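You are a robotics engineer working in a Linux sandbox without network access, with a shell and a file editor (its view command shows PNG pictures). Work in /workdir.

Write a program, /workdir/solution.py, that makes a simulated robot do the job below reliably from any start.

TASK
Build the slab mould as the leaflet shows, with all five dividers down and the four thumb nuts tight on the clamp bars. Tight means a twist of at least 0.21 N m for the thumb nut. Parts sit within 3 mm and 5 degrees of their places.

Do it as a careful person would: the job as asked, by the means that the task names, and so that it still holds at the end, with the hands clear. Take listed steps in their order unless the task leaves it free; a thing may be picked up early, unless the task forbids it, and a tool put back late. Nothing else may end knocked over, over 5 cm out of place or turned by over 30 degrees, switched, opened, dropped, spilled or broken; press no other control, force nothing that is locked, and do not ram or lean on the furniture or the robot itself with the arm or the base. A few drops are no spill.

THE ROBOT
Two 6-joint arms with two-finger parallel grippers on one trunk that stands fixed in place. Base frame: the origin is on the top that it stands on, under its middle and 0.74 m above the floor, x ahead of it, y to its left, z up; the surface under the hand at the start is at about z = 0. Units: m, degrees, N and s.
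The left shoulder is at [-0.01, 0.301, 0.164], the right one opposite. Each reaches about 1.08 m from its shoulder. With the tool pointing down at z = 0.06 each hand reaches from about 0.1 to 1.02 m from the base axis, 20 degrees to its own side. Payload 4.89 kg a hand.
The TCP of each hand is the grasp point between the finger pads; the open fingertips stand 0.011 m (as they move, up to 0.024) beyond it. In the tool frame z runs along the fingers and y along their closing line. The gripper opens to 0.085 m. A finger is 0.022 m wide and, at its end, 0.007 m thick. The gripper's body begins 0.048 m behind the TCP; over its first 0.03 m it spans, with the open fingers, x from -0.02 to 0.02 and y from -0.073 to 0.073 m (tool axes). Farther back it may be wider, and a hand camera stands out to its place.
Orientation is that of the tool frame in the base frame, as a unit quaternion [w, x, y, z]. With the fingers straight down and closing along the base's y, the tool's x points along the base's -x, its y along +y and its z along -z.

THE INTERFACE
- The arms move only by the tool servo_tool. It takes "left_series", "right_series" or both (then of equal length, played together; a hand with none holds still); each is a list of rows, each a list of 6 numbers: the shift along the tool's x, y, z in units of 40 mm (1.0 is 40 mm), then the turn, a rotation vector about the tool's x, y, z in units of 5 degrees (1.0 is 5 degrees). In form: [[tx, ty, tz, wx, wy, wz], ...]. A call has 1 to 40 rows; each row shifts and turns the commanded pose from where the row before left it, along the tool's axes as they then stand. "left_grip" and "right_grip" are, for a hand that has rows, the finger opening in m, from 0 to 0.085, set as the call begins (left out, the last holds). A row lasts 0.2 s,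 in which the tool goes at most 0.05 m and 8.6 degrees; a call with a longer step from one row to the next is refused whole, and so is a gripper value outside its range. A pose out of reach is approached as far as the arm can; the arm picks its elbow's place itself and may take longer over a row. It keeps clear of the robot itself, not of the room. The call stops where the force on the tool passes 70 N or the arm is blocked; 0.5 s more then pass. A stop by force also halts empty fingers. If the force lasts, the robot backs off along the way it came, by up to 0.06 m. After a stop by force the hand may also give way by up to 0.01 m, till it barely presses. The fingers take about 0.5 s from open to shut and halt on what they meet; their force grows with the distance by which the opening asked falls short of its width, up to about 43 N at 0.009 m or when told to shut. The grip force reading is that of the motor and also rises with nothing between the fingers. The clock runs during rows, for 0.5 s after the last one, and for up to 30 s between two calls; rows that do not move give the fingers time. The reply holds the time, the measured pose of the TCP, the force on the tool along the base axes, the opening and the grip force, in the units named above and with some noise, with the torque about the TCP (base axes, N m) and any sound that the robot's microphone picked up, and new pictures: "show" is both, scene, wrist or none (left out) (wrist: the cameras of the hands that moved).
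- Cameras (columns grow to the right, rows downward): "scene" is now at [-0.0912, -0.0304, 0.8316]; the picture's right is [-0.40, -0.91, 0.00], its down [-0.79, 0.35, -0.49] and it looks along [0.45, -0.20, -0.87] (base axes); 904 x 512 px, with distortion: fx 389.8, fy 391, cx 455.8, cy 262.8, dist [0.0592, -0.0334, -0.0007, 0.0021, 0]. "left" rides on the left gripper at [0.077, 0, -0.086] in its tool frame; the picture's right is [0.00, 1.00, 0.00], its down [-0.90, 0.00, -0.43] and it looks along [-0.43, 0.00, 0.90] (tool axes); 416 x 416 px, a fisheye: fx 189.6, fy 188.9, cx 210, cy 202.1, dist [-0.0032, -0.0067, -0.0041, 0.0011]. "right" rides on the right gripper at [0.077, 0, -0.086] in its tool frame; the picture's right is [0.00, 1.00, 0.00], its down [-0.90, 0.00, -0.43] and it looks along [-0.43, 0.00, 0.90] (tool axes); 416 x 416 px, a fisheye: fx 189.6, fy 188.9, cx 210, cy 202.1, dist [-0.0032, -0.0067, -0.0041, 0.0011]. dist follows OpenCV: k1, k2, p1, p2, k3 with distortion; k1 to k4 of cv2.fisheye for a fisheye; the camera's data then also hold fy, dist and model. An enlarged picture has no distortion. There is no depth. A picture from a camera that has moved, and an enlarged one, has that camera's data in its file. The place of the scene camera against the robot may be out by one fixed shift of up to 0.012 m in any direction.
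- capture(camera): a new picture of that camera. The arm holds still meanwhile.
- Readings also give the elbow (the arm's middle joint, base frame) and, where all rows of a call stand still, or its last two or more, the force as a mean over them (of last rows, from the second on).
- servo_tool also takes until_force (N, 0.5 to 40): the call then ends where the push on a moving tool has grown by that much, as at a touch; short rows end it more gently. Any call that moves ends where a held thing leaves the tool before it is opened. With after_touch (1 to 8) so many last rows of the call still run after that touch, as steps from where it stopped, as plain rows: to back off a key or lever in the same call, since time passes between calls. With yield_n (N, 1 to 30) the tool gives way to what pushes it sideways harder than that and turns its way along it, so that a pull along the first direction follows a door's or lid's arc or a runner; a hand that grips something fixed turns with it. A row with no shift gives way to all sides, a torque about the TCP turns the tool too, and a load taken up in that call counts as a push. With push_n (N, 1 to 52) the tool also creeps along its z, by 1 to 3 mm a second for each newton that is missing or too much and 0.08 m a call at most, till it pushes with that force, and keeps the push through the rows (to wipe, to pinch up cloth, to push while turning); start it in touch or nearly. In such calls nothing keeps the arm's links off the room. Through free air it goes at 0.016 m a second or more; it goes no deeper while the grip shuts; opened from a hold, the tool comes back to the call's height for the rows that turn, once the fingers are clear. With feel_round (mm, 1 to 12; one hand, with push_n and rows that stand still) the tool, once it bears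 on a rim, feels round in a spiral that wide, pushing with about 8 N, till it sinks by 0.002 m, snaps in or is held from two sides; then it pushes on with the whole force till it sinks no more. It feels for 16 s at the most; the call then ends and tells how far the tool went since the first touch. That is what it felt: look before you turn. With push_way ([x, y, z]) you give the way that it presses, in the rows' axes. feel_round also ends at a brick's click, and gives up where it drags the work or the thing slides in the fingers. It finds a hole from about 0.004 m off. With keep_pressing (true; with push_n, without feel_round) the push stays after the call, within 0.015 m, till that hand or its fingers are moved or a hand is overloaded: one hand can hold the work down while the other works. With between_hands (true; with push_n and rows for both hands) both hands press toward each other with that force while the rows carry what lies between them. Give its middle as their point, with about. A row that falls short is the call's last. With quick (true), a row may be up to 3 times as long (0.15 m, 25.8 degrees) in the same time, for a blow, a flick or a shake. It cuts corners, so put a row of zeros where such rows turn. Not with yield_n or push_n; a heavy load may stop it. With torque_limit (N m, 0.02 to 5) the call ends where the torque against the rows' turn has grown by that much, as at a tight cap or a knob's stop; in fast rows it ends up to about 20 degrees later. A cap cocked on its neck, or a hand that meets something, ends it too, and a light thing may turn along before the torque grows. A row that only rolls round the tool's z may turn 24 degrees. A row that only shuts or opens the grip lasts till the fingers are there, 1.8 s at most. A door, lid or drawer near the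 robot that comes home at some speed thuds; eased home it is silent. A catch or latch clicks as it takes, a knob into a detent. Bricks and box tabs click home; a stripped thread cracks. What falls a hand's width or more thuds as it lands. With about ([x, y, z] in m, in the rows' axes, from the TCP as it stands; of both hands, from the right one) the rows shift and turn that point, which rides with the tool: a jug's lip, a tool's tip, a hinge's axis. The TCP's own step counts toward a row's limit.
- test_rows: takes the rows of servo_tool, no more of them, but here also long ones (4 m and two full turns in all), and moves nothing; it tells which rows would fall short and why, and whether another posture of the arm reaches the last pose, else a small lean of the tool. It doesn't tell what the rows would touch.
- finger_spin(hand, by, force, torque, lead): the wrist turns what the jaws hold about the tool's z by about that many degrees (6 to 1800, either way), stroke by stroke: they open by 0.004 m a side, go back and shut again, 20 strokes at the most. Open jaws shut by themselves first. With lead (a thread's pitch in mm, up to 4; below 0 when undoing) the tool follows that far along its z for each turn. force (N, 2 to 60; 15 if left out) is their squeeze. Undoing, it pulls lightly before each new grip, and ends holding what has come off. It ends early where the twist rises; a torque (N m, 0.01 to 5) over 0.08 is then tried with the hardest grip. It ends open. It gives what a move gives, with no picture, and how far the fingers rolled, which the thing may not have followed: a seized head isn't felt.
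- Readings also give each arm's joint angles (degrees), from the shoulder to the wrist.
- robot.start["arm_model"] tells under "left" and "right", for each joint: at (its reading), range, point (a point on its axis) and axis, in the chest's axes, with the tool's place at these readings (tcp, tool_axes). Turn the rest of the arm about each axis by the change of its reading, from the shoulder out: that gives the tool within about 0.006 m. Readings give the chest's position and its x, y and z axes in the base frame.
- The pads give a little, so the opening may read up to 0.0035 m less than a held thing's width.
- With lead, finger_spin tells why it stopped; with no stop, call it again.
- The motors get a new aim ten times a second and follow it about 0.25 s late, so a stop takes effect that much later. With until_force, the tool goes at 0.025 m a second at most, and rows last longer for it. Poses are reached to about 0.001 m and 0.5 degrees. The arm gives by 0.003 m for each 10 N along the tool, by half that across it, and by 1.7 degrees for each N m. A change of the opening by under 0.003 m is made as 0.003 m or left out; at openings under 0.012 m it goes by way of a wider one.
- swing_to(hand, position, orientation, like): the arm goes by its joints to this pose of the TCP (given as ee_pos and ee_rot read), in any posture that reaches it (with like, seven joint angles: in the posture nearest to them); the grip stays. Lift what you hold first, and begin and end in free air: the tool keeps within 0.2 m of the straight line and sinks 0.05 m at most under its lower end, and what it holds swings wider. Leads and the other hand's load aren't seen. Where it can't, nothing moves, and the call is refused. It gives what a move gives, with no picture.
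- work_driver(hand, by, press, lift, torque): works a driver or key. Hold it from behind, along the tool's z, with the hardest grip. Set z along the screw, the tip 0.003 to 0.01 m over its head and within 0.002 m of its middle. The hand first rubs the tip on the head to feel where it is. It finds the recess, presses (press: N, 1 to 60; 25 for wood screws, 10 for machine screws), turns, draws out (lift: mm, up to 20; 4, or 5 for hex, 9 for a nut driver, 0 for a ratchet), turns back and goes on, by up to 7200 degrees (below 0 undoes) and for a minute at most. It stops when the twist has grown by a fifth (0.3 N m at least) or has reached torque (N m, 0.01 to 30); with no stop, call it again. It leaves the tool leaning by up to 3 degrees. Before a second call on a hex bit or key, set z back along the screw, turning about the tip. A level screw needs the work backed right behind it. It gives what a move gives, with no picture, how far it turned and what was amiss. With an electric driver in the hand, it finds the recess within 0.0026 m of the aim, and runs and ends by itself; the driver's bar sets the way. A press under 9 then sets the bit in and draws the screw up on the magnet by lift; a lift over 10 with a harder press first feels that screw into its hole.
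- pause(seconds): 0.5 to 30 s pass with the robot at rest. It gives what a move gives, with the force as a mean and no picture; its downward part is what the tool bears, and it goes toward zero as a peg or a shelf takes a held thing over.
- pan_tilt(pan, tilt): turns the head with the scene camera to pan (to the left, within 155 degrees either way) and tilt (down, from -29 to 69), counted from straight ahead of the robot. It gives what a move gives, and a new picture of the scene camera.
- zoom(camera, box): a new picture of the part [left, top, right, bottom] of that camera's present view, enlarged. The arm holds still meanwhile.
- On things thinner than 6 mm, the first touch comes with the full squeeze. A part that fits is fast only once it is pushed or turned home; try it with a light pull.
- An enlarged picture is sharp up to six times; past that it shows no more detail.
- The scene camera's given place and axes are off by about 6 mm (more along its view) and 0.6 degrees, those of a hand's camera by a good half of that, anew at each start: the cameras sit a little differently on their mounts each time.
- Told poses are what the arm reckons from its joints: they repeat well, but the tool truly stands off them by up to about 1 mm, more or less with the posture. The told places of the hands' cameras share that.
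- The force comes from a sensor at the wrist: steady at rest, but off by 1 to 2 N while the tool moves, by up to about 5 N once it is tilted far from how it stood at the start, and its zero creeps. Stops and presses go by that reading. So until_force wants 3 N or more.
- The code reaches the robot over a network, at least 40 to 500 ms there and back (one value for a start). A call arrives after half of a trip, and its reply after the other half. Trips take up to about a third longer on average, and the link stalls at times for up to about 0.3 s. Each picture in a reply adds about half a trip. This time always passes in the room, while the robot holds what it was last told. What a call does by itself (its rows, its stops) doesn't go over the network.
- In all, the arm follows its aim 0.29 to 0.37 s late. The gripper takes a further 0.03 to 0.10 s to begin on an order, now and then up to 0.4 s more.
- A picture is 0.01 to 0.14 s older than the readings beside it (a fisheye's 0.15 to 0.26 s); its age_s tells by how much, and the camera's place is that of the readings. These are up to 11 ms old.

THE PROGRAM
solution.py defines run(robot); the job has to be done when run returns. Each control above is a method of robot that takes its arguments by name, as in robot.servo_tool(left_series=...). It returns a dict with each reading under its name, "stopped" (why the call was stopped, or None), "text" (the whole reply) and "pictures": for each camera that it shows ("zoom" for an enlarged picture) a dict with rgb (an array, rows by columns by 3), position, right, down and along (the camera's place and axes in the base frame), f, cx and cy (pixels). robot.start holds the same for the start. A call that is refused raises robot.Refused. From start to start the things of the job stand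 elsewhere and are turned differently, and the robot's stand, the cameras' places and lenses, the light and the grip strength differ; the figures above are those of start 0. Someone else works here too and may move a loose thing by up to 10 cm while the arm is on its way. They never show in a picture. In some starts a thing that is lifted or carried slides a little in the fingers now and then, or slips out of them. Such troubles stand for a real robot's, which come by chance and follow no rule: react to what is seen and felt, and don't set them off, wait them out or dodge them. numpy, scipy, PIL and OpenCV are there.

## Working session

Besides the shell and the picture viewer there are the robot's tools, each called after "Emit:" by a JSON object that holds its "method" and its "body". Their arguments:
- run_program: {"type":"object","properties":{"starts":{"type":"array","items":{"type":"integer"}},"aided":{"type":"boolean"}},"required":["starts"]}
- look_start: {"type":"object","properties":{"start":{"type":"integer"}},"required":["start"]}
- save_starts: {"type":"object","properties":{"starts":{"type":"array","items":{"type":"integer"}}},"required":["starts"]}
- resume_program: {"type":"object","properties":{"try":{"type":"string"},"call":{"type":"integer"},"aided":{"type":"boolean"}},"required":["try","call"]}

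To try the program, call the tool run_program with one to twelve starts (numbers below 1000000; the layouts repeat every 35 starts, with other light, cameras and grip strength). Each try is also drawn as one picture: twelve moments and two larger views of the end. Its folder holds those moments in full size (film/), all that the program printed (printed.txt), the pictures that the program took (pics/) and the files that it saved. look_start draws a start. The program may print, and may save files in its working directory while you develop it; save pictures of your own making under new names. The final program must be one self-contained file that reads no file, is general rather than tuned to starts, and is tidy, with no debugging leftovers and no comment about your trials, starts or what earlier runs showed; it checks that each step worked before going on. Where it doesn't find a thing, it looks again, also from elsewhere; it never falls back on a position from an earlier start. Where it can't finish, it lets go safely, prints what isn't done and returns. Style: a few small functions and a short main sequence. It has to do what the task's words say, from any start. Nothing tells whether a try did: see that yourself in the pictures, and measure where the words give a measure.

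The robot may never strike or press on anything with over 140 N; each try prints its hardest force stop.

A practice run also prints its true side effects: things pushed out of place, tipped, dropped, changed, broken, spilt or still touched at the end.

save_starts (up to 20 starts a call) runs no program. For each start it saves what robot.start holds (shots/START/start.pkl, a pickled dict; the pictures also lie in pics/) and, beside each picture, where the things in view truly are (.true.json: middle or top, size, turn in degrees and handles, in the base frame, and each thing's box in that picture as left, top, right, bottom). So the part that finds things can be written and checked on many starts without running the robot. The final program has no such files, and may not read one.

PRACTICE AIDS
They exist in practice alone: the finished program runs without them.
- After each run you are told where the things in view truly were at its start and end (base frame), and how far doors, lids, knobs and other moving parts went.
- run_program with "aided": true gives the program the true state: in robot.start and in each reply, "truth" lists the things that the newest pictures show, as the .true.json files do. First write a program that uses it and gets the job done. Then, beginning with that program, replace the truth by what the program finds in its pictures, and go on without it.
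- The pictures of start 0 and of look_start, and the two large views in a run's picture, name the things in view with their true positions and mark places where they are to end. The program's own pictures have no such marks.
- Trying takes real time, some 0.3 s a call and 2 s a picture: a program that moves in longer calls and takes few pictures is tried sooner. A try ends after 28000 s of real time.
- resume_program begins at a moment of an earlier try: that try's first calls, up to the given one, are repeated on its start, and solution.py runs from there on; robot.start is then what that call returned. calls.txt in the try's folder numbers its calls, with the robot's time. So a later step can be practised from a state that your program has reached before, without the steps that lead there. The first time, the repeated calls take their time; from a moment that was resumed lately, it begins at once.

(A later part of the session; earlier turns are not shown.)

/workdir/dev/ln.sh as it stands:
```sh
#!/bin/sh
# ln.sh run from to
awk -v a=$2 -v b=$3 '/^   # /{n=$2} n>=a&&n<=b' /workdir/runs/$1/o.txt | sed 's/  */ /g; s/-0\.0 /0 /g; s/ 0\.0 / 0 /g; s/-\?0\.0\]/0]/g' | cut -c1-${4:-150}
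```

Emit:
{"method": "run_program", "body": {"starts": [70,44,49,50,56,58,61,69,102,80]}}

```text
start 70: the program ran to its end; ended at 1633 s after 582 calls; force stops 0; side effects: none; picture: runs/037_start70/film.png
truly, at the start (base frame, m): slab mould base middle [0.321, -0.245, 0.046], turned -82.0 degrees; side board middle [0.354, -0.039, 0.025], turned -5.0 degrees; end board middle [0.199, 0.049, 0.025], turned -5.0 degrees; clamp bar middle [0.346, -0.649, 0.006], turned -3.0 degrees; side board middle [0.541, 0.018, 0.025], turned 0.0 degrees; end board middle [0.27, 0.095, 0.025], turned 180.0 degrees; clamp bar middle [0.27, -0.707, 0.006], turned -176.0 degrees; long divider middle [0.326, -0.455, 0.028], turned 1.0 degrees; long divider middle [0.326, -0.488, 0.028], turned 1.0 degrees; cross divider middle [0.327, -0.521, 0.028], turned 1.0 degrees; cross divider middle [0.328, -0.554, 0.028], turned 1.0 degrees; cross divider middle [0.328, -0.587, 0.028], turned 1.0 degrees; thumb nut middle [0.604, 0.158, 0.009], turned 44.0 degrees; thumb nut middle [0.399, 0.088, 0.009], turned -107.0 degrees; thumb nut middle [0.506, -0.609, 0.009], turned -79.0 degrees; thumb nut middle [0.636, -0.641, 0.009], turned -128.0 degrees
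truly, at the end (base frame, m): slab mould base middle [0.342, -0.254, 0.046], turned -75.0 degrees; side board middle [0.249, -0.28, 0.041], turned -75.0 degrees; end board middle [0.375, -0.374, 0.041], turned 15.0 degrees; clamp bar middle [0.374, -0.373, 0.072], turned 15.0 degrees; side board middle [0.437, -0.229, 0.041], turned 105.0 degrees; end board middle [0.309, -0.137, 0.041], turned -165.0 degrees; clamp bar middle [0.309, -0.134, 0.072], turned -165.0 degrees; long divider middle [0.314, -0.262, 0.038], turned -74.0 degrees; long divider middle [0.369, -0.248, 0.038], turned -74.0 degrees; cross divider middle [0.326, -0.198, 0.038], turned 15.0 degrees; cross divider middle [0.341, -0.255, 0.038], turned 15.0 degrees; cross divider middle [0.357, -0.312, 0.038], turned 15.0 degrees; thumb nut middle [0.215, -0.161, 0.086], turned -22.0 degrees; thumb nut middle [0.406, -0.109, 0.086], turned -144.0 degrees; thumb nut middle [0.47, -0.347, 0.086], turned -60.0 degrees; thumb nut middle [0.278, -0.398, 0.086], turned 134.0 degrees

start 44: the program ran to its end; ended at 2607 s after 1100 calls; force stops 0; side effects: none; picture: runs/037_start44/film.png
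truly, at the start (base frame, m): slab mould base middle [0.328, -0.359, 0.046], turned -90.0 degrees; side board middle [0.249, -0.153, 0.025], turned -179.0 degrees; end board middle [0.318, -0.013, 0.025], turned 4.0 degrees; clamp bar middle [0.274, -0.768, 0.006], turned -1.0 degrees; side board middle [0.254, -0.074, 0.025], turned 4.0 degrees; end board middle [0.233, 0.04, 0.025], turned -179.0 degrees; clamp bar middle [0.317, -0.853, 0.006], turned -4.0 degrees; long divider middle [0.332, -0.553, 0.028], turned 5.0 degrees; long divider middle [0.335, -0.586, 0.028], turned 5.0 degrees; cross divider middle [0.338, -0.619, 0.028], turned 5.0 degrees; cross divider middle [0.341, -0.651, 0.028], turned 5.0 degrees; cross divider middle [0.343, -0.684, 0.028], turned 5.0 degrees; thumb nut middle [0.547, 0.087, 0.009], turned -126.0 degrees; thumb nut middle [0.544, 0.001, 0.009], turned 72.0 degrees; thumb nut middle [0.564, -0.592, 0.009], turned 164.0 degrees; thumb nut middle [0.586, -0.7, 0.009], turned -121.0 degrees
truly, at the end (base frame, m): slab mould base middle [0.362, -0.259, 0.046], turned -78.0 degrees; side board middle [0.458, -0.24, 0.041], turned 102.0 degrees; end board middle [0.386, -0.38, 0.041], turned 12.0 degrees; clamp bar middle [0.387, -0.381, 0.072], turned 12.0 degrees; side board middle [0.267, -0.281, 0.041], turned -78.0 degrees; end board middle [0.336, -0.14, 0.041], turned -168.0 degrees; clamp bar middle [0.337, -0.139, 0.072], turned 13.0 degrees; long divider middle [0.334, -0.267, 0.038], turned -78.0 degrees; long divider middle [0.39, -0.255, 0.038], turned -78.0 degrees; cross divider middle [0.35, -0.203, 0.038], turned 12.0 degrees; cross divider middle [0.363, -0.261, 0.038], turned 12.0 degrees; cross divider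 middle [0.374, -0.318, 0.038], turned 12.0 degrees; thumb nut middle [0.544, 0.001, 0.009], turned 72.0 degrees; thumb nut middle [0.564, -0.592, 0.009], turned 164.0 degrees; thumb nut middle [0.586, -0.7, 0.009], turned -121.0 degrees; new calendula soap bar middle [0.273, 0.124, 0.03], turned -1.0 degrees

start 49: the program ran to its end; ended at 1471 s after 517 calls; force stops 0; side effects: none; picture: runs/037_start49/film.png
truly, at the start (base frame, m): slab mould base middle [0.291, -0.177, 0.046], turned -175.0 degrees; side board middle [0.339, 0.047, 0.025], turned -2.0 degrees; end board middle [0.169, 0.136, 0.025], turned 3.0 degrees; clamp bar middle [0.333, -0.555, 0.006], turned -2.0 degrees; side board middle [0.416, 0.121, 0.025], turned 176.0 degrees; end board middle [0.202, 0.206, 0.025], turned 157.0 degrees; clamp bar middle [0.331, -0.636, 0.006], turned -178.0 degrees; long divider middle [0.308, -0.357, 0.028], turned -3.0 degrees; long divider middle [0.306, -0.389, 0.028], turned -3.0 degrees; cross divider middle [0.304, -0.422, 0.028], turned -3.0 degrees; cross divider middle [0.302, -0.455, 0.028], turned -3.0 degrees; cross divider middle [0.3, -0.488, 0.028], turned -3.0 degrees; thumb nut middle [0.508, 0.184, 0.009], turned 36.0 degrees; thumb nut middle [0.432, 0.183, 0.009], turned 59.0 degrees; thumb nut middle [0.433, -0.47, 0.009], turned -127.0 degrees; thumb nut middle [0.548, -0.43, 0.009], turned 123.0 degrees
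truly, at the end (base frame, m): slab mould base middle [0.313, -0.162, 0.046], turned 176.0 degrees; side board middle [0.306, -0.259, 0.041], turned -5.0 degrees; end board middle [0.19, -0.153, 0.041], turned -94.0 degrees; clamp bar middle [0.191, -0.152, 0.072], turned 86.0 degrees; side board middle [0.32, -0.066, 0.041], turned 175.0 degrees; end board middle [0.435, -0.172, 0.041], turned 86.0 degrees; clamp bar middle [0.436, -0.171, 0.072], turned -94.0 degrees; long divider middle [0.316, -0.135, 0.038], turned -5.0 degrees; long divider middle [0.312, -0.191, 0.038], turned -4.0 degrees; cross divider middle [0.313, -0.163, 0.038], turned 86.0 degrees; cross divider middle [0.373, -0.167, 0.038], turned 86.0 degrees; cross divider middle [0.255, -0.158, 0.038], turned 86.0 degrees; thumb nut middle [0.443, -0.073, 0.086], turned -8.0 degrees; thumb nut middle [0.183, -0.252, 0.086], turned -25.0 degrees; thumb nut middle [0.197, -0.054, 0.086], turned -70.0 degrees; divider holder middle [0.304, -0.424, 0.012], turned -94.0 degrees

start 50: the program ran to its end; ended at 1428 s after 490 calls; force stops 0; side effects: none; picture: runs/037_start50/film.png
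truly, at the start (base frame, m): slab mould base middle [0.264, -0.157, 0.046], turned 19.0 degrees; side board middle [0.235, 0.044, 0.025], turned 0.0 degrees; end board middle [0.299, 0.183, 0.025], turned -1.0 degrees; clamp bar middle [0.306, -0.558, 0.006], turned 1.0 degrees; side board middle [0.309, 0.117, 0.025], turned -180.0 degrees; end board middle [0.237, 0.257, 0.025], turned 174.0 degrees; clamp bar middle [0.501, -0.633, 0.006], turned -165.0 degrees; long divider middle [0.293, -0.35, 0.028], turned 1.0 degrees; long divider middle [0.293, -0.383, 0.028], turned 1.0 degrees; cross divider middle [0.294, -0.416, 0.028], turned 1.0 degrees; cross divider middle [0.295, -0.449, 0.028], turned 1.0 degrees; cross divider middle [0.296, -0.482, 0.028], turned 1.0 degrees; thumb nut middle [0.563, 0.123, 0.009], turned 71.0 degrees; thumb nut middle [0.407, 0.223, 0.009], turned -175.0 degrees; thumb nut middle [0.488, -0.39, 0.009], turned 95.0 degrees; thumb nut middle [0.484, -0.515, 0.009], turned 5.0 degrees
truly, at the end (base frame, m): slab mould base middle [0.3, -0.141, 0.046], turned 16.0 degrees; side board middle [0.328, -0.234, 0.041], turned 16.0 degrees; end board middle [0.184, -0.176, 0.041], turned -74.0 degrees; clamp bar middle [0.183, -0.175, 0.072], turned 106.0 degrees; side board middle [0.274, -0.047, 0.041], turned -163.0 degrees; end board middle [0.419, -0.108, 0.041], turned 106.0 degrees; clamp bar middle [0.419, -0.107, 0.072], turned 106.0 degrees; long divider middle [0.293, -0.114, 0.038], turned 16.0 degrees; long divider middle [0.309, -0.169, 0.038], turned 16.0 degrees; cross divider middle [0.245, -0.158, 0.038], turned -74.0 degrees; cross divider middle [0.301, -0.142, 0.038], turned 106.0 degrees; cross divider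 middle [0.358, -0.124, 0.038], turned 106.0 degrees; thumb nut middle [0.39, -0.011, 0.086], turned 60.0 degrees; thumb nut middle [0.21, -0.27, 0.086], turned 129.0 degrees; thumb nut middle [0.446, -0.201, 0.086], turned 122.0 degrees; thumb nut middle [0.154, -0.08, 0.086], turned 77.0 degrees

start 56: the program ran to its end; ended at 1881 s after 612 calls; force stops 0; side effects: none; picture: runs/037_start56/film.png
truly, at the start (base frame, m): slab mould base middle [0.283, -0.174, 0.046], turned -11.0 degrees; side board middle [0.288, 0.033, 0.025], turned -10.0 degrees; end board middle [0.4, 0.19, 0.025], turned -1.0 degrees; clamp bar middle [0.553, -0.537, 0.006], turned 150.0 degrees; side board middle [0.335, 0.125, 0.025], turned 179.0 degrees; end board middle [0.301, 0.258, 0.025], turned -173.0 degrees; clamp bar middle [0.239, -0.576, 0.006], turned 2.0 degrees; long divider middle [0.326, -0.388, 0.028], turned 2.0 degrees; long divider middle [0.327, -0.421, 0.028], turned 2.0 degrees; cross divider middle [0.328, -0.454, 0.028], turned 2.0 degrees; cross divider middle [0.33, -0.487, 0.028], turned 2.0 degrees; cross divider middle [0.331, -0.52, 0.028], turned 2.0 degrees; thumb nut middle [0.504, 0.265, 0.009], turned -80.0 degrees; thumb nut middle [0.532, 0.117, 0.009], turned -89.0 degrees; thumb nut middle [0.604, -0.404, 0.009], turned 98.0 degrees; thumb nut middle [0.488, -0.414, 0.009], turned 149.0 degrees
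truly, at the end (base frame, m): slab mould base middle [0.293, -0.155, 0.046], turned -11.0 degrees; side board middle [0.276, -0.251, 0.041], turned -11.0 degrees; end board middle [0.173, -0.133, 0.041], turned -101.0 degrees; clamp bar middle [0.415, -0.178, 0.072], turned -101.0 degrees; side board middle [0.313, -0.059, 0.041], turned 169.0 degrees; end board middle [0.414, -0.18, 0.041], turned 79.0 degrees; clamp bar middle [0.173, -0.132, 0.072], turned 79.0 degrees; long divider middle [0.3, -0.128, 0.038], turned -11.0 degrees; long divider middle [0.289, -0.184, 0.038], turned -11.0 degrees; cross divider middle [0.294, -0.155, 0.038], turned 79.0 degrees; cross divider middle [0.352, -0.166, 0.038], turned 79.0 degrees; cross divider middle [0.236, -0.144, 0.038], turned 79.0 degrees; thumb nut middle [0.191, -0.035, 0.086], turned -159.0 degrees; thumb nut middle [0.433, -0.082, 0.086], turned -125.0 degrees; thumb nut middle [0.154, -0.229, 0.086], turned -170.0 degrees; thumb nut middle [0.395, -0.276, 0.086], turned 147.0 degrees

start 58: the program ran to its end; ended at 1807 s after 601 calls; force stops 0; side effects: none; picture: runs/037_start58/film.png
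truly, at the start (base frame, m): slab mould base middle [0.333, -0.304, 0.046], turned -87.0 degrees; side board middle [0.408, -0.1, 0.025], turned 1.0 degrees; end board middle [0.18, 0.02, 0.025], turned -8.0 degrees; clamp bar middle [0.263, -0.732, 0.006], turned 0.0 degrees; side board middle [0.293, -0.028, 0.025], turned -179.0 degrees; end board middle [0.287, 0.089, 0.025], turned 164.0 degrees; clamp bar middle [0.301, -0.8, 0.006], turned -6.0 degrees; long divider middle [0.312, -0.492, 0.028], turned 1.0 degrees; long divider middle [0.312, -0.525, 0.028], turned 1.0 degrees; cross divider middle [0.312, -0.558, 0.028], turned 1.0 degrees; cross divider middle [0.313, -0.591, 0.028], turned 1.0 degrees; cross divider middle [0.313, -0.624, 0.028], turned 1.0 degrees; thumb nut middle [0.572, -0.043, 0.009], turned 171.0 degrees; thumb nut middle [0.436, 0.067, 0.009], turned -60.0 degrees; thumb nut middle [0.434, -0.662, 0.009], turned 102.0 degrees; thumb nut middle [0.635, -0.686, 0.009], turned 144.0 degrees
truly, at the end (base frame, m): slab mould base middle [0.353, -0.232, 0.046], turned -84.0 degrees; side board middle [0.258, -0.243, 0.041], turned -84.0 degrees; end board middle [0.366, -0.355, 0.041], turned 6.0 degrees; clamp bar middle [0.367, -0.356, 0.072], turned 6.0 degrees; side board middle [0.449, -0.223, 0.041], turned 96.0 degrees; end board middle [0.341, -0.111, 0.041], turned -174.0 degrees; clamp bar middle [0.341, -0.111, 0.072], turned 6.0 degrees; long divider middle [0.325, -0.236, 0.038], turned -84.0 degrees; long divider middle [0.382, -0.23, 0.038], turned -84.0 degrees; cross divider middle [0.347, -0.175, 0.038], turned 6.0 degrees; cross divider middle [0.353, -0.233, 0.038], turned 6.0 degrees; cross divider middle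 [0.359, -0.292, 0.038], turned 6.0 degrees; thumb nut middle [0.439, -0.1, 0.086], turned 151.0 degrees; thumb nut middle [0.267, -0.365, 0.086], turned -92.0 degrees; thumb nut middle [0.242, -0.12, 0.086], turned -175.0 degrees; thumb nut middle [0.464, -0.344, 0.086], turned 145.0 degrees

start 61: the program ran to its end; ended at 2721 s after 932 calls; force stops 0; side effects: none; picture: runs/037_start61/film.png
truly, at the start (base frame, m): slab mould base middle [0.259, -0.466, 0.046], turned -92.0 degrees; side board middle [0.115, -0.257, 0.025], turned -178.0 degrees; end board middle [0.15, -0.145, 0.025], turned -13.0 degrees; clamp bar middle [0.276, -0.858, 0.006], turned -6.0 degrees; side board middle [0.396, -0.182, 0.025], turned -174.0 degrees; end board middle [0.379, -0.069, 0.025], turned -159.0 degrees; clamp bar middle [0.297, -0.927, 0.006], turned -7.0 degrees; long divider middle [0.29, -0.659, 0.028], turned 0.0 degrees; long divider middle [0.29, -0.692, 0.028], turned 0.0 degrees; cross divider middle [0.29, -0.725, 0.028], turned 0.0 degrees; cross divider middle [0.29, -0.758, 0.028], turned 0.0 degrees; cross divider middle [0.289, -0.791, 0.028], turned 0.0 degrees; thumb nut middle [0.176, -0.088, 0.009], turned 94.0 degrees; thumb nut middle [0.303, -0.275, 0.009], turned 65.0 degrees; thumb nut middle [0.585, -0.806, 0.009], turned 78.0 degrees; thumb nut middle [0.448, -0.823, 0.009], turned 119.0 degrees
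truly, at the end (base frame, m): slab mould base middle [0.317, -0.175, 0.046], turned -119.0 degrees; side board middle [0.232, -0.127, 0.041], turned -119.0 degrees; end board middle [0.257, -0.282, 0.041], turned -29.0 degrees; clamp bar middle [0.255, -0.282, 0.072], turned -29.0 degrees; side board middle [0.401, -0.222, 0.041], turned 61.0 degrees; end board middle [0.376, -0.067, 0.041], turned 151.0 degrees; clamp bar middle [0.376, -0.068, 0.072], turned 151.0 degrees; long divider middle [0.291, -0.161, 0.038], turned -119.0 degrees; long divider middle [0.34, -0.189, 0.038], turned 61.0 degrees; cross divider middle [0.287, -0.225, 0.038], turned -29.0 degrees; cross divider middle [0.316, -0.174, 0.038], turned -29.0 degrees; cross divider middle [0.345, -0.123, 0.038], turned -29.0 degrees; thumb nut middle [0.17, -0.233, 0.086], turned 71.0 degrees; thumb nut middle [0.463, -0.116, 0.086], turned 94.0 degrees; thumb nut middle [0.291, -0.019, 0.086], turned 154.0 degrees; thumb nut middle [0.343, -0.33, 0.086], turned -150.0 degrees

start 69: the program ran to its end; ended at 2046 s after 1100 calls; force stops 0; side effects: slab cross1 is still touched; picture: runs/037_start69/film.png
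truly, at the start (base frame, m): slab mould base middle [0.279, -0.28, 0.046], turned 174.0 degrees; side board middle [0.298, -0.102, 0.025], turned 6.0 degrees; end board middle [0.263, 0.01, 0.025], turned -1.0 degrees; clamp bar middle [0.285, -0.69, 0.006], turned 0.0 degrees; side board middle [0.33, -0.032, 0.025], turned -179.0 degrees; end board middle [0.258, 0.065, 0.025], turned 171.0 degrees; clamp bar middle [0.146, -0.736, 0.006], turned -177.0 degrees; long divider middle [0.276, -0.502, 0.028], turned -32.0 degrees; long divider middle [0.259, -0.53, 0.028], turned -32.0 degrees; cross divider middle [0.241, -0.558, 0.028], turned -32.0 degrees; cross divider middle [0.224, -0.586, 0.028], turned -32.0 degrees; cross divider middle [0.207, -0.614, 0.028], turned -32.0 degrees; thumb nut middle [0.299, 0.124, 0.009], turned -45.0 degrees; thumb nut middle [0.408, 0.088, 0.009], turned -2.0 degrees; thumb nut middle [0.408, -0.758, 0.009], turned 44.0 degrees; thumb nut middle [0.55, -0.618, 0.009], turned 55.0 degrees
truly, at the end (base frame, m): slab mould base middle [0.274, -0.132, 0.046], turned 173.0 degrees; side board middle [0.264, -0.229, 0.041], turned -7.0 degrees; end board middle [0.153, -0.12, 0.041], turned -96.0 degrees; clamp bar middle [0.285, -0.69, 0.006], turned 0.0 degrees; side board middle [0.286, -0.036, 0.041], turned 174.0 degrees; end board middle [0.397, -0.146, 0.041], turned 83.0 degrees; clamp bar middle [0.146, -0.736, 0.006], turned -177.0 degrees; long divider middle [0.278, -0.104, 0.038], turned -6.0 degrees; long divider middle [0.272, -0.161, 0.038], turned 174.0 degrees; cross divider middle [0.333, -0.138, 0.038], turned 83.0 degrees; cross divider middle [0.314, -0.136, 0.13], turned 83.0 degrees; cross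 divider middle [0.207, -0.613, 0.028], turned -32.0 degrees; thumb nut middle [0.299, 0.124, 0.009], turned -45.0 degrees; thumb nut middle [0.408, 0.088, 0.009], turned -2.0 degrees; thumb nut middle [0.408, -0.758, 0.009], turned 44.0 degrees; leaflet middle [0.564, -0.305, 0.133], turned -90.0 degrees

start 102: the program ran to its end; ended at 1875 s after 628 calls; force stops 0; side effects: none; picture: runs/037_start102/film.png
truly, at the start (base frame, m): slab mould base middle [0.286, -0.451, 0.046], turned -6.0 degrees; side board middle [0.355, -0.245, 0.025], turned -4.0 degrees; end board middle [0.317, -0.124, 0.025], turned 5.0 degrees; clamp bar middle [0.357, -0.843, 0.006], turned 0.0 degrees; side board middle [0.373, -0.174, 0.025], turned 178.0 degrees; end board middle [0.27, -0.052, 0.025], turned -174.0 degrees; clamp bar middle [0.248, -0.888, 0.006], turned 1.0 degrees; long divider middle [0.243, -0.64, 0.028], turned -14.0 degrees; long divider middle [0.235, -0.672, 0.028], turned -14.0 degrees; cross divider middle [0.226, -0.704, 0.028], turned -14.0 degrees; cross divider middle [0.218, -0.736, 0.028], turned -14.0 degrees; cross divider middle [0.21, -0.768, 0.028], turned -14.0 degrees; thumb nut middle [0.525, -0.065, 0.009], turned 120.0 degrees; thumb nut middle [0.445, -0.079, 0.009], turned -115.0 degrees; thumb nut middle [0.509, -0.798, 0.009], turned -137.0 degrees; corner post middle [0.4, 0.04, 0.069], turned -90.0 degrees
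truly, at the end (base frame, m): slab mould base middle [0.321, -0.209, 0.046], turned -28.0 degrees; side board middle [0.276, -0.296, 0.041], turned -28.0 degrees; end board middle [0.213, -0.153, 0.041], turned -118.0 degrees; clamp bar middle [0.43, -0.268, 0.072], turned 62.0 degrees; side board middle [0.368, -0.124, 0.041], turned 152.0 degrees; end board middle [0.429, -0.269, 0.041], turned 62.0 degrees; clamp bar middle [0.213, -0.15, 0.072], turned 62.0 degrees; long divider middle [0.336, -0.185, 0.038], turned -28.0 degrees; long divider middle [0.309, -0.235, 0.038], turned -28.0 degrees; cross divider middle [0.374, -0.238, 0.038], turned 62.0 degrees; cross divider middle [0.322, -0.21, 0.038], turned 62.0 degrees; cross divider middle [0.27, -0.182, 0.038], turned 62.0 degrees; thumb nut middle [0.477, -0.18, 0.086], turned 98.0 degrees; thumb nut middle [0.26, -0.064, 0.086], turned -131.0 degrees; thumb nut middle [0.166, -0.239, 0.086], turned -169.0 degrees; slatted deck middle [0.455, 0.38, 0.009], turned -90.0 degrees

start 80: the program ran to its end; ended at 1781 s after 585 calls; force stops 0; side effects: none; picture: runs/037_start80/film.png
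truly, at the start (base frame, m): slab mould base middle [0.319, -0.456, 0.046], turned -90.0 degrees; side board middle [0.301, -0.256, 0.025], turned 2.0 degrees; end board middle [0.278, -0.137, 0.025], turned -10.0 degrees; clamp bar middle [0.286, -0.848, 0.006], turned -4.0 degrees; side board middle [0.299, -0.201, 0.025], turned -178.0 degrees; end board middle [0.169, -0.065, 0.025], turned 175.0 degrees; clamp bar middle [0.189, -0.911, 0.006], turned 173.0 degrees; long divider middle [0.2, -0.659, 0.028], turned -8.0 degrees; long divider middle [0.195, -0.691, 0.028], turned -8.0 degrees; cross divider middle [0.19, -0.724, 0.028], turned -8.0 degrees; cross divider middle [0.186, -0.757, 0.028], turned -8.0 degrees; cross divider middle [0.181, -0.789, 0.028], turned -8.0 degrees; thumb nut middle [0.501, -0.125, 0.009], turned 80.0 degrees; thumb nut middle [0.368, -0.054, 0.009], turned 114.0 degrees; thumb nut middle [0.489, -0.724, 0.009], turned 97.0 degrees; thumb nut middle [0.594, -0.789, 0.009], turned 95.0 degrees
truly, at the end (base frame, m): slab mould base middle [0.278, -0.201, 0.046], turned -53.0 degrees; side board middle [0.202, -0.261, 0.041], turned -53.0 degrees; end board middle [0.353, -0.3, 0.041], turned 38.0 degrees; clamp bar middle [0.204, -0.104, 0.072], turned 37.0 degrees; side board middle [0.355, -0.141, 0.041], turned 127.0 degrees; end board middle [0.204, -0.104, 0.041], turned -142.0 degrees; clamp bar middle [0.353, -0.299, 0.072], turned -142.0 degrees; long divider middle [0.257, -0.219, 0.038], turned -53.0 degrees; long divider middle [0.302, -0.184, 0.038], turned -53.0 degrees; cross divider middle [0.243, -0.154, 0.038], turned 38.0 degrees; cross divider middle [0.279, -0.201, 0.038], turned 38.0 degrees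; cross divider middle [0.315, -0.249, 0.038], turned 38.0 degrees; thumb nut middle [0.275, -0.359, 0.086], turned 43.0 degrees; thumb nut middle [0.282, -0.043, 0.086], turned 89.0 degrees; thumb nut middle [0.125, -0.164, 0.086], turned -170.0 degrees; thumb nut middle [0.432, -0.238, 0.086], turned 166.0 degrees
```

```bash
cd /workdir && python3 dev/sm.py 037 | cut -c1-2600
```

```text
## 037_start102
  si@0 [look_round@0] si@31 si@58 [slide@58] si@70 [set_down@79] si@86 [slide@86] si@98 
 en@126 en@150 lo@174 [slide@174] lo@187 [slide@187] lo@200 !213 a long divider is not where it was seen; lo@213 lo@247 [look_round@247] lo@275 [wiggle@300] 
 cr@311 [wiggle@330] cr@341 [wiggle@360] [wiggle@362] cr@373 cl@401 cl@425 #433 STOP the held thing left the tool; !433 the right arm was stopped on its way (stopped in row 2 (righ; cl@435 [recover@435] tNone #450 STOP the held thing left the tool; !450 the right arm was stopped on its way (stopped in row 1 (righ; cl@452 [recover@452] tNone cl@462 
 th@488 th@515 th@542 !548 a thumb nut has moved; th@549 th@579 [set_down@587] th@594 
 ba@t Done. All boards, dividers and bars are down, and the four thumb nuts are tight. END t 1875.1 cpu 150
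## 037_start44
  si@0 [look_round@0] si@37 si@64 [slide@64] si@76 [slide@76] si@89 en@114 [wiggle@132] [wiggle@135] !145 a end board does not sit as it should; en@146 [recover@146] [look_round@156] !195 a fallen end board is not to be seen; en@195 en@219 [look_round@219] en@245 !245 no grip on a end board; en@245 [recover@245] [look_round@255] !311 a fallen end board is not to be seen; en@311 [look_round@311] en@339 !343 a end board is not where it was seen; en@343 [look_round@343] en@369 !373 a end board is not where it was seen; en@373 [look_round@373] en@399 !403 a end board is not where it was seen; en@403 [look_round@403] en@431 !435 a end board is not where it was seen; en@435 [look_round@435] en@461 !466 a end board is not where it was seen; en@466 [look_round@466] en@496 !500 a end board is not where it was seen; en@500 [look_round@500] en@526 !530 a end board is not where it was seen; en@530 [look_round@530] en@556 !560 a end board is not where it was seen; en@560 [look_round@560] en@588 !592 a end board is not where it was seen; en@592 [look_round@592] en@618 !618 no grip on a end board; en@618 [recover@618] [look_round@628] !686 a fallen end board is not to be seen; en@686 [look_round@686] en@712 !717 a end board is not where it was seen; en@717 [look_round@717] en@747 !747 no grip on a end board; en@747 [recover@747] [look_round@757] tNone [put_aside@831] [set_down@831] en@838 [recover@838] tNone en@849 
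 lo@876 lo@911 [wiggle@936] [wiggle@938] cr@949 [wiggle@966] [wiggle@968] cr@979 cr@1007 
 cl@1033 [wiggle@1048] [wiggle@1052] cl@1062 [set_down@1070] cl@1077 END t 2606.7 cpu 560
## 037_start49
  si@0 [look_round@0] nw si@31 si@57 [slide@57] si@70 [wiggle@90] en@100 en@125 lo@150 lo@186 [wiggle@216] 
 cr@227 cr@254 cr@282 cl@310 cl@334 [slide@334] cl@346 [set_down@354] cl@361 [wiggle@378] 
 th@389 !394 a thumb nut has moved; th@395 th@423 th@456 th@484 ba@t Done. All boards, dividers and bars are down, and the four thumb nuts are tight. END t 1470.7 cpu 58
## 037_start50
  si@0 [look_round@0] si@31 [wiggle@48] [wiggle@52] si@62 [slide@62] si@75 [wiggle@95] 
 en@106 en@131 lo@156 lo@193 cr@229 cr@255 cr@284 cl@312 cl@336 [set_down@344] cl@351 
 th@377 th@405 th@432 th@459 ba@t Done. All boards, dividers and bars are down, and the four thumb nuts are tight. END t 1428.2 cpu 45
## 037_start56
  si@0 [look_round@0] nw !16 the right hand cannot look at the base; si@16 [look_round@16] nw !30 the right hand cannot look at the base; si@30 [look_round@30] nw !44 the right hand cannot look at the base; si@44 [look_round@44] nw !60 the right hand cannot look at the base; si@60 [look_round@60] nw !74 the right hand cannot look at the base; si@74 [look_round@74] nw !88 the right hand cannot look at the base; si@88 [look_round@88] nw !102 the right hand cannot look at the base; si@102 [look_round@102] nw !122 the right hand cannot look at the base; si@122 [look_round@122] nw si@151 si@175 [slide@175] si@187 [wiggle@202] 
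 en@213 en@237 lo@261 lo@299 [wiggle@329] cr@340 cr@366 cr@394 cl@424 cl@448 [wiggle@464] 
 th@475 th@502 th@531 th@562 [set_down@570] th@577 ba@t Done. All boards, dividers and bars are down, and the four thumb nuts are tight. END t 1880.3 cpu 141
## 037_start58
  si@0 [look_round@0] si@38 si@63 [slide@63] si@75 [slide@75] si@87 en@111 en@135 lo@163 #180 STOP the held thing left the tool; #180 {'heard': 'thud'}; !180 the right arm was stopped on its way (stopped in row 5 (righ; lo@181 [recover@181] tNone [hand_over@198] [put_aside@208] [set_down@208] lo@217 [recover@217] tNone lo@228 [wiggle@258] [wiggle@261] lo@271 
 cr@310 [slide@310] cr@323 cr@352 cr@380 [wiggle@397] cl@408 [wiggle@425] cl@435 [slide@435] cl@448 [set_down@457] cl@464 
 th@488 th@515 th@544 th@572 ba@t Done. All boards, dividers and bars are down, and the four thumb nuts are tight. END t 1806.4 cpu 72
## 037_start61
  si@0 [look_round@0] si@31 [wiggle@46] si@57 [set_down@66] si@73 [slide@73] si@86 !90 a side board is not where it was seen; si@90 [look_round@90] nw si@106 !119 the side board is not in the fingers as it was; si@120 [put_aside@120] [set_down@120] si@127 
 en@153 en@182 lo@208 !222 a long divider is not where it was seen; lo@222 !235 a long divider is not where it was seen; lo@235 [look_round@235] nw lo@257 [slide@257] lo@269 [wiggle@294] [wiggle@296] !298 a long divider does not find its way in; lo@299 [put_aside@299] [set_down@299] lo@307 lo@345 [set_down@353] lo@360 [slide@360] lo@372 [slide@372] lo@384 [wiggle@409] 
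 cr@420 cr@446 cr@472 cl@500 cl@524 [look_round@524] cl@550 #556 STOP the held thing left the tool; !557 the fingers did not close on a clamp bar; cl@558 !560 no grip on a clamp bar; cl@561 [recover@561] tNone [drag_clear@565] !565 no grip on a fallen clamp bar; cl@565 [recover@565] tNone [drag_clear@569] !569 no grip on a fallen clamp bar; cl@569 [recover@569] tNone [drag_clear@573] !573 no grip on a fallen clamp bar; cl@573 [recover@573] tNone [drag_clear@577] !577 no grip on a fallen clamp bar; cl@577 [recover@577] tNone [drag_clear@581] !581 no grip on a fallen clamp bar; cl@581 [recover@581] tNone [drag_clear@585] !585 no grip on a fallen clamp bar; cl@585 [recover@585] tNone [drag_clear@589] cl@594 [recover@594] tNone [drag_clear@598] !598 no grip on a fallen clamp bar; cl@598 [recover@598] tNone [drag_clear@604] !604 no grip on a fallen clamp bar; cl@604 [recover@604] tNone [drag_clear@610] !610 no grip on a fallen clamp bar; cl@610 [recover@610] tNone [drag_clear@614] !614 no grip on a fallen clamp bar; cl@614 [recover@614] tNone [drag_clear@618] !618 no grip on a fallen clamp bar; cl@618 [recover@618] tNone [drag_clear@622] cl@627 [recover@627] tNone !637 the fingers did not close on a clamp bar; cl@638 [recover@638] tNone !646 the fingers met something beside a clamp bar; cl@647 [recover@647] tNone !655 the fingers met something beside a clamp bar; cl@656 [recover@656] tNone [drag_clear@660] cl@665 [recover@665] tNone [put_aside@676] [set_down@676] cl@683 [recover@683] tNone [put_aside@700] [set_down@700] cl@707 [recover@707] [look_round@717] !753 a fallen clamp bar is not to be seen; cl@753 [look_round@753] cl@781 
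 th@807 th@834 th@864 th@899 ba@t Done. All boards, dividers and bars are down, and the four thumb nuts are tight. END t 2720.9 cpu 377
## 037_start69
  si@0 [look_round@0] si@31 si@56 [slide@56] si@68 [slide@68] si@80 en@108 en@132 [slide@132] en@145 [slide@145] en@158 [slide@158] en@170 !175 a thumb nut is not where it was seen; en@175 [slide@175] en@188 !188 no grip on a end board; en@188 [recover@188] [look_round@210] !257 a fallen end board is not to be seen; en@257 [look_round@257] en@284 [wiggle@300] [wiggle@302] !304 a end board does not find its way in; en@305 [put_aside@305] [set_down@305] en@312 [wiggle@329] [wiggle@331] !333 a end board does not find its way in; en@334 [put_aside@334] [set_down@334] en@341 [wiggle@356] [wiggle@358] !360 a end board does not find its way in; en@361 [put_aside@361] [set_down@361] en@368 [wiggle@383] [wiggle@385] !387 a end board does not find its way in; en@388 [put_aside@388] [set_down@388] en@395 [wiggle@414] [wiggle@416] !418 a end board does not find its way in; en@419 [put_aside@419] [set_down@419] en@426 [wiggle@443] [wiggle@445] !447 a end board does not find its way in; en@448 [put_aside@448] [set_down@448] en@455 [wiggle@470] [wiggle@472] !474 a end board does not find its way in; en@475 [put_aside@475] [set_down@475] en@482 [wiggle@497] [wiggle@499] !501 a end board does not find its way in; en@502 [put_aside@502] [set_down@502] en@509 [wiggle@524] [wiggle@526] !528 a end board does not find its way in; en@529 [put_aside@529] [set_down@529] en@536 [wiggle@555] [wiggle@557] !559 a end board does not find its way in; en@560 [put_aside@560] [set_down@560] en@567 [wiggle@584] [wiggle@586] !588 a end board does not find its way in; en@589 [put_aside@589] [set_down@589] en@596 [wiggle@615] [wiggle@617] !619 a end board does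 not find its way in; en@620 [put_aside@620] [set_down@620] en@627 [wiggle@644] [wiggle@646] !648 a end board does not find its way in; en@649 [put_aside@649] [set_down@649] en@656 [wiggle@671] [wiggle@673] !675 a end board does not find its way in; en@676 [put_aside@676] [set_down@676] en@683 [wiggle@698] [wiggle@700] !702 a end board does not find its way in; en@703 [put_aside@703] [set_down@703] en@710 [wiggle@725] [wiggle@727] !729 a end board does not find its way in; en@730 [put_aside@730] [set_down@730] en@737 [wiggle@752] [wiggle@754] !756 a end board does not find its way in; en@757 [put_aside@757] [set_down@757] en@764 [wiggle@783] [wiggle@785] !787 a end board does not find its way in; en@788 [put_aside@788] [set_down@788] en@795 [wiggle@812] [wiggle@814] !816 a end board does not find its way in; en@817 [put_aside@817] [set_down@817] en@824 [wiggle@839] [wiggle@841] !843 a end board does not find its way in; en@844 [put_asid
 lo@960 lo@995 [wiggle@1023] cr@1034 #1042 STOP the held thing left the tool; !1042 the right arm was stopped on its way (stopped in row 2 (righ; cr@1044 [recover@1044] tNone cr@1055 [wiggle@1076] cr@1087 END t 2046.0 cpu 173
## 037_start70
  si@0 [look_round@0] si@36 si@65 [slide@65] si@77 [slide@77] si@89 [wiggle@108] en@118 en@143 
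 lo@167 lo@201 cr@235 [wiggle@252] [wiggle@256] cr@266 cr@294 cl@322 [wiggle@341] cl@351 [wiggle@368] [wiggle@372] 
 th@382 th@410 !414 a thumb nut is not where it was seen; th@414 th@443 [slide@443] th@456 th@485 [look_round@485] th@511 [slide@511] th@524 nw th@524 nw th@524 nw th@524 nw th@524 nw th@524 !526 a thumb nut is not where it was seen; th@527 [look_round@527] th@552 
 ba@t Done. All boards, dividers and bars are down, and the four thumb nuts are tight. END t 1632.8 cpu 443
## 037_start80
  si@0 [look_round@0] si@33 si@62 en@87 [slide@87] en@100 [wiggle@118] [wiggle@121] en@131 [slide@131] en@143 
 lo@169 lo@207 cr@243 cr@269 cr@295 cl@323 !328 the fingers met something beside a clamp bar; cl@329 cl@356 [slide@356] cl@368 !368 no grip on a clamp bar; cl@368 [recover@368] [look_round@378] !406 a fallen clamp bar is not to be seen; cl@406 [look_round@406] cl@434 [wiggle@453] [wiggle@456] 
 th@466 th@494 th@524 th@554 ba@t Done. All boards, dividers and bars are down, and the four thumb nuts are tight. END t 1780.6 cpu 119
```

```bash
cd /workdir && dev/ln.sh 037_start44 30 37 200 | grep -v "^ #"; dev/ln.sh 037_start44 98 146 170
```

```text
 mount [4.2 2.5 2.4 | -0.1 0.1 -0.3] [328.4 -358.9 0 | -90.4 0 0]
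> calibrate left
 mount [1.3 -2.0 -2.2 | -0.3 -0.2 0.1] [327.3 -360.1 0 | -90.2 0 0]
 room [579.4 -324.0 130.0 | 4.0 30.0 0] [674.1 -317.4 130.0 | 4.0 -8.7 0] [603.0 706.9 130.0 | 0 30.0 0] [698.0 706.9 130.0 | 0 -8.7 0] [1240.0 0 0.0 | 0 0.0 0] [740.0 839.9 178.0 | 0 0.0 0] [0.0 -139
 base [327.3 -360.1 0 | -90.2 0 0] clutter 2231
 stock side board [254.0 -74.0 0 | 3.6 0 0] [249.2 -152.5 0 | -178.8 0 0]
 stock end board [317.4 -12.4 0 | 3.6 0 0] [233.3 40.2 0 | -178.6 0 0]
 stock long divider [333.4 -581.4 6.0 | 4.7 0 0] [331.8 -556.4 6.0 | 4.7 0 0]
 stock cross divider [337.9 -615.6 6.0 | 4.8 0 0] [342.9 -681.9 6.0 | 4.6 0 0] [340.8 -654.3 6.0 | 4.5 0 0]
 stock clamp bar [273.1 -769.0 0 | -1.4 0 0] [316.5 -851.9 0 | -3.8 0 0]
 stock thumb nut [583.9 -701.1 0 | 0 0 0] [562.4 -591.8 0 | 0 0 0] [541.8 1.3 0 | 0 0.0 0] [544.2 86.4 0 | 0 0 0]
===== side board call 37 t 87.4 cpu 29
> inspect grip 0.2 right side board[249.2 -152.5 0 | -178.8 0 0] hand[0.0 0 53.0 | 180.0 0 0] o40
 # 98 t234 R 9 [318.9 -269.6 619.9 | 9.8 -0.1 0.1] F 0 -0.3 -0.3 M 0.06 0.01 0.03 w59.8 
 # 99 t238 L 13 [264.9 -282.1 177.7 | -77.3 0 0.2] F 0 -0.1 -1.7 M 0.02 0 0.01 w25.8 
 # 100 t239 L 1 [304.8 -273.5 161.0 | -77.2 -0.1 0.1] F 0.3 0 -1.7 M -0.02 0.04 0.01 w25.8 
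 # 101 t240 L 1 LOOK [304.8 -273.5 160.9 | -77.2 0 0.2] F 0.17 0.01 -1.53 M -0.01 0.03 0.01 w25.8 
 hold [-0.4 -0.1 -60.7 | 0.1 0 0] 0.73
 mould 0.99 [359.6 -261.1 0 | -77.1 0 0] s1(1.2 -0.1 -0.3)
 err [-0.4 40.8 3.2 | 0 0 0.1]
 # 102 t242 L 1 [265.0 -282.5 157.7 | -77.2 0 0.2] F 0.4 0 -1.8 M 0.01 0.07 0 w25.8 
 # 103 t243 L 1 LOOK [265.0 -282.5 158.0 | -77.2 0 0.2] F 0.51 0.01 -1.8 M 0 0.09 0.01 w25.8 
 err [-0.5 0 0.3 | 0 0 0.1]
 # 104 t245 L 1 until_force=6 [264.9 -282.8 148.4 | -77.2 0 0.2] F -0.1 0.2 -2.0 M -0.04 -0.02 0.01 w25.8 
 # 105 t246 L 1 LOOK [264.8 -282.7 148.5 | -77.2 0 0.2] F 0 0.12 -1.85 M -0.01 -0.02 0 w25.8 
 # 106 t251 L 2 until_force=7 [264.9 -283.0 75.9 | -77.2 0 0.2] F 0.1 0.4 -2.0 M -0.05 0.02 0.02 w25.8 STOP touch 
 # 107 t252 L 1 LOOK [265.0 -283.0 76.2 | -77.2 0 0.2] F 0.05 0.26 -1.99 M -0.01 0.02 0.02 w25.8 
 # 108 t254 L 1 grip=0.04 [264.9 -283.1 76.1 | -77.2 0 0.2] F 0.04 0.23 -0.17 M -0.04 0.01 0.02 w39.4 
 # 109 t255 L 1 [264.8 -282.5 110.7 | -77.2 -0.1 0.2] F 0 0.2 -0.2 M -0.03 -0.02 0 w39.4 
 # 110 t257 L 3 grip=0.0 [268.5 -281.7 110.7 | -77.2 0 0.2] F 0.15 0.09 -0.08 M -0.02 0.01 0 w0.0 
 # 111 t259 L 1 until_force=8 [268.2 -281.6 90.4 | -77.2 0 0.2] F 0 0.3 1.1 M -0.06 -0.01 0.01 w0.0 STOP touch 
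 # 112 t260 L 1 [268.2 -281.6 90.4 | -77.2 0 0.2] F -0.01 0.45 0.61 M -0.06 -0.02 0.01 w0.0 
excess 0.7
 # 113 t262 L 3 grip=0.06 [267.8 -281.6 155.4 | -77.2 -0.1 0.2] F -0.1 0 -0.2 M 0.01 -0.01 0 w60.5 
 # 114 t264 L 1 LOOK [268.2 -281.7 155.0 | -77.2 0 0.2] F 0.02 0.05 -0.25 M 0 0.01 0 w60.5 
 mould 0.99 [359.3 -261.1 0 | -77.1 0 0] s0(-0.2 -0.1 -0.0) s1(1.3 -0.3 -0.3)
===== end board call 114 t 263.7 cpu 33
> inspect grip 0.3 right end board[232.6 39.6 0 | -178.6 0 0] hand[0.0 0 53.0 | 180.0 0 0] o26
 # 115 t268 L 11 [112.4 125.1 379.4 | -59.8 -0.3 0] F -0.3 0.1 0.4 M 0.01 -0.05 0 w60.5 
 # 116 t272 R 14 grip=0.06 [232.9 42.1 138.2 | 1.3 0.1 0] F 0.2 0 0.4 M 0.03 0.04 0.03 w59.8 
 # 117 t273 R 1 LOOK [233.1 42.1 138.4 | 1.3 0.1 0.1] F 0.05 0.01 0.31 M 0 0.03 0.04 w59.8 
 confirm end board[233.5 40.6 0 | -178.7 0 0] 1.00
> take grip 0.3 right end board[233.5 40.6 0 | -178.7 0 0] hand[0.0 0 53.0 | 180.0 0 0] o26
 # 118 t275 R 2 grip=0.026 [234.0 40.0 93.5 | 1.3 0.1 0.1] F -0.2 -0.2 0.7 M 0.03 -0.02 0.04 w25.8 
 # 119 t277 R 1 until_force=6 [233.1 41.0 53.6 | 1.3 0.1 0.1] F -0.1 -0.3 0.5 M 0.06 -0.01 0.03 w25.8 
 # 120 t279 R 1 LOOK [233.1 41.0 53.7 | 1.3 0.1 0.1] F -0.27 -0.34 0.64 M 0.07 -0.03 0.03 w25.8 
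 confirm end board[233.4 40.9 0 | -178.8 0 0] 1.00
 # 121 t281 R 1 grip=0.0 [233.1 40.9 53.7 | 1.3 0.1 0.1] F -0.37 -0.34 0.79 M 0.06 -0.06 0.03 w11.9 
 # 122 t282 R 1 LOOK [233.1 40.9 53.7 | 1.3 0.1 0.1] F -0.36 -0.25 0.59 M 0.07 -0.04 0.03 w11.9 
 # 123 t287 R 2 until_force=12 [233.2 40.4 138.2 | 1.3 0.1 0.1] F -0.2 0 -0.5 M 0.01 -0.03 0.01 w11.9 
> build_in plan 0.4 slot0 turn0 grip 0.3 right end board[233.4 40.9 0 | -178.8 0 0] hand[0.0 0 53.0 | 180.0 0 0] o26
 # 124 t289 R 6 [331.1 -141.9 178.7 | 12.7 0.2 -0.1] F -0.3 0.2 -0.7 M -0.03 -0.03 0.01 w11.9 
 # 125 t290 R 1 [339.8 -181.2 161.6 | 12.9 0 0] F -0.5 0.1 0.3 M -0.01 -0.07 0.01 w11.9 
 # 126 t292 R 1 LOOK [339.8 -180.8 161.1 | 12.9 0 0] F -0.32 0.12 -0.19 M -0.02 -0.01 0.02 w11.9 
 hold [-2.8 0.5 -57.3 | -179.6 0 0] 0.95
 mould 0.95 [360.5 -260.2 0 | -77.3 0 0] s0(-0.5 0 0.0) s1(1.2 0.1 -0.3)
 err [5.9 41.3 32.8 | 0.1 -0.1 0]
 # 127 t293 R 2 [337.1 -138.9 128.7 | 12.9 0 0] F -0.1 -0.4 0.2 M 0.07 0 0.03 w11.9 
 # 128 t295 R 1 LOOK [337.1 -139.0 128.5 | 12.9 0.1 0] F -0.05 -0.3 0.13 M 0.05 0.03 0.03 w11.9 
 err [-0.8 0 0.2 | 0.1 -0.1 0]
 # 129 t296 R 1 until_force=6 [337.1 -139.0 119.7 | 12.9 0 0] F 0 -0.2 0 M 0.04 -0.02 0.04 w11.9 
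 # 130 t298 R 1 LOOK [337.0 -139.0 119.7 | 12.9 0 0] F -0.05 -0.25 0.1 M 0.05 -0.04 0.04 w11.9 
 # 131 t300 R 2 until_force=7 [335.5 -139.4 105.9 | 12.7 0.2 0] F -3.9 -0.7 -0.8 M 0 0.14 0.04 w11.9 STOP touch 
 # 132 t301 R 1 LOOK [335.5 -139.4 105.9 | 12.7 0.2 0] F -3.69 -0.79 -0.98 M 0.01 0.16 0.03 w11.9 
> wiggle right 0.002 0.002
 # 133 t308 R 30 [336.2 -139.8 103.7 | 12.4 -0.1 0] F -5.26 -2.0 2.49 M -0.04 -0.23 -0.06 w11.9 
 # 134 t310 R 1 until_force=12 [335.9 -139.2 92.9 | 12.5 0.1 0] F -2.8 -1.7 1.5 M -0.05 -0.01 0 w11.9 STOP touch 
 # 135 t312 R 1 LOOK [336.0 -139.3 92.8 | 12.6 0.2 0.1] F -4.42 -1.32 1.89 M 0.04 -0.11 0.02 w11.9 
> wiggle right 0.002 0.002
 # 136 t319 R 30 [336.7 -139.0 92.1 | 12.5 0.2 0.1] F -2.65 -0.99 9.29 M -0.02 0.22 -0.03 w11.9 
 # 137 t321 R 1 until_force=18 [337.5 -138.3 81.4 | 12.4 -0.2 0] F -0.2 0 -0.3 M 0.01 -0.02 0.01 w11.9 STOP touch 
 # 138 t323 R 1 LOOK [337.5 -138.2 81.7 | 12.4 -0.2 0] F -0.17 -0.18 -0.27 M 0.04 -0.04 0.01 w11.9 
 # 139 t324 R 1 grip=0.026 [337.5 -138.2 81.7 | 12.9 -0.2 0] F -0.07 -0.05 0.2 M 0.02 0 0.03 w25.8 
 # 140 t326 R 1 [336.8 -138.5 116.5 | 12.9 -0.2 0.1] F -0.1 -0.3 -0.3 M 0.05 0.01 0 w25.8 
 # 141 t327 R 3 grip=0.0 [337.0 -136.8 116.7 | 12.9 -0.2 -0.3] F -0.76 -3.87 0.96 M -0.07 -0.08 0.02 w11.9 
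 # 142 t329 R 1 until_force=8 [337.0 -136.7 116.7 | 12.7 -0.3 -0.5] F 1.0 -1.8 0.7 M -0.02 -0.07 0 w11.9 STOP touch 
 # 143 t330 R 1 [336.8 -136.5 116.8 | 12.7 0.1 -0.5] F 0.32 -4.42 0.91 M -0.16 -0.07 0 w11.9 
 # 144 t332 R 1 until_force=20 [336.4 -136.3 116.1 | 12.7 -0.2 -0.4] F 0.2 -0.3 -0.1 M 0.01 -0.06 0.03 w11.9 STOP touch 
 # 145 t333 R 1 [336.6 -136.1 116.6 | 12.7 -0.1 -0.4] F -0.36 -3.02 0.38 M -0.12 -0.1 0.03 w11.9 
excess 26.8
!! TROUBLE a end board does not sit as it should
> back_off
 # 146 t335 R 1 until_force=15 [336.4 -135.4 150.0 | 12.7 0.1 0.1] F -0.1 0.2 -1.2 M -0.01 -0.03 0 w11.9 
===== end board call 146 t 335.4 cpu 34
> recover end board[333.4 -140.2 16.0 | -167.3 0 0]
```

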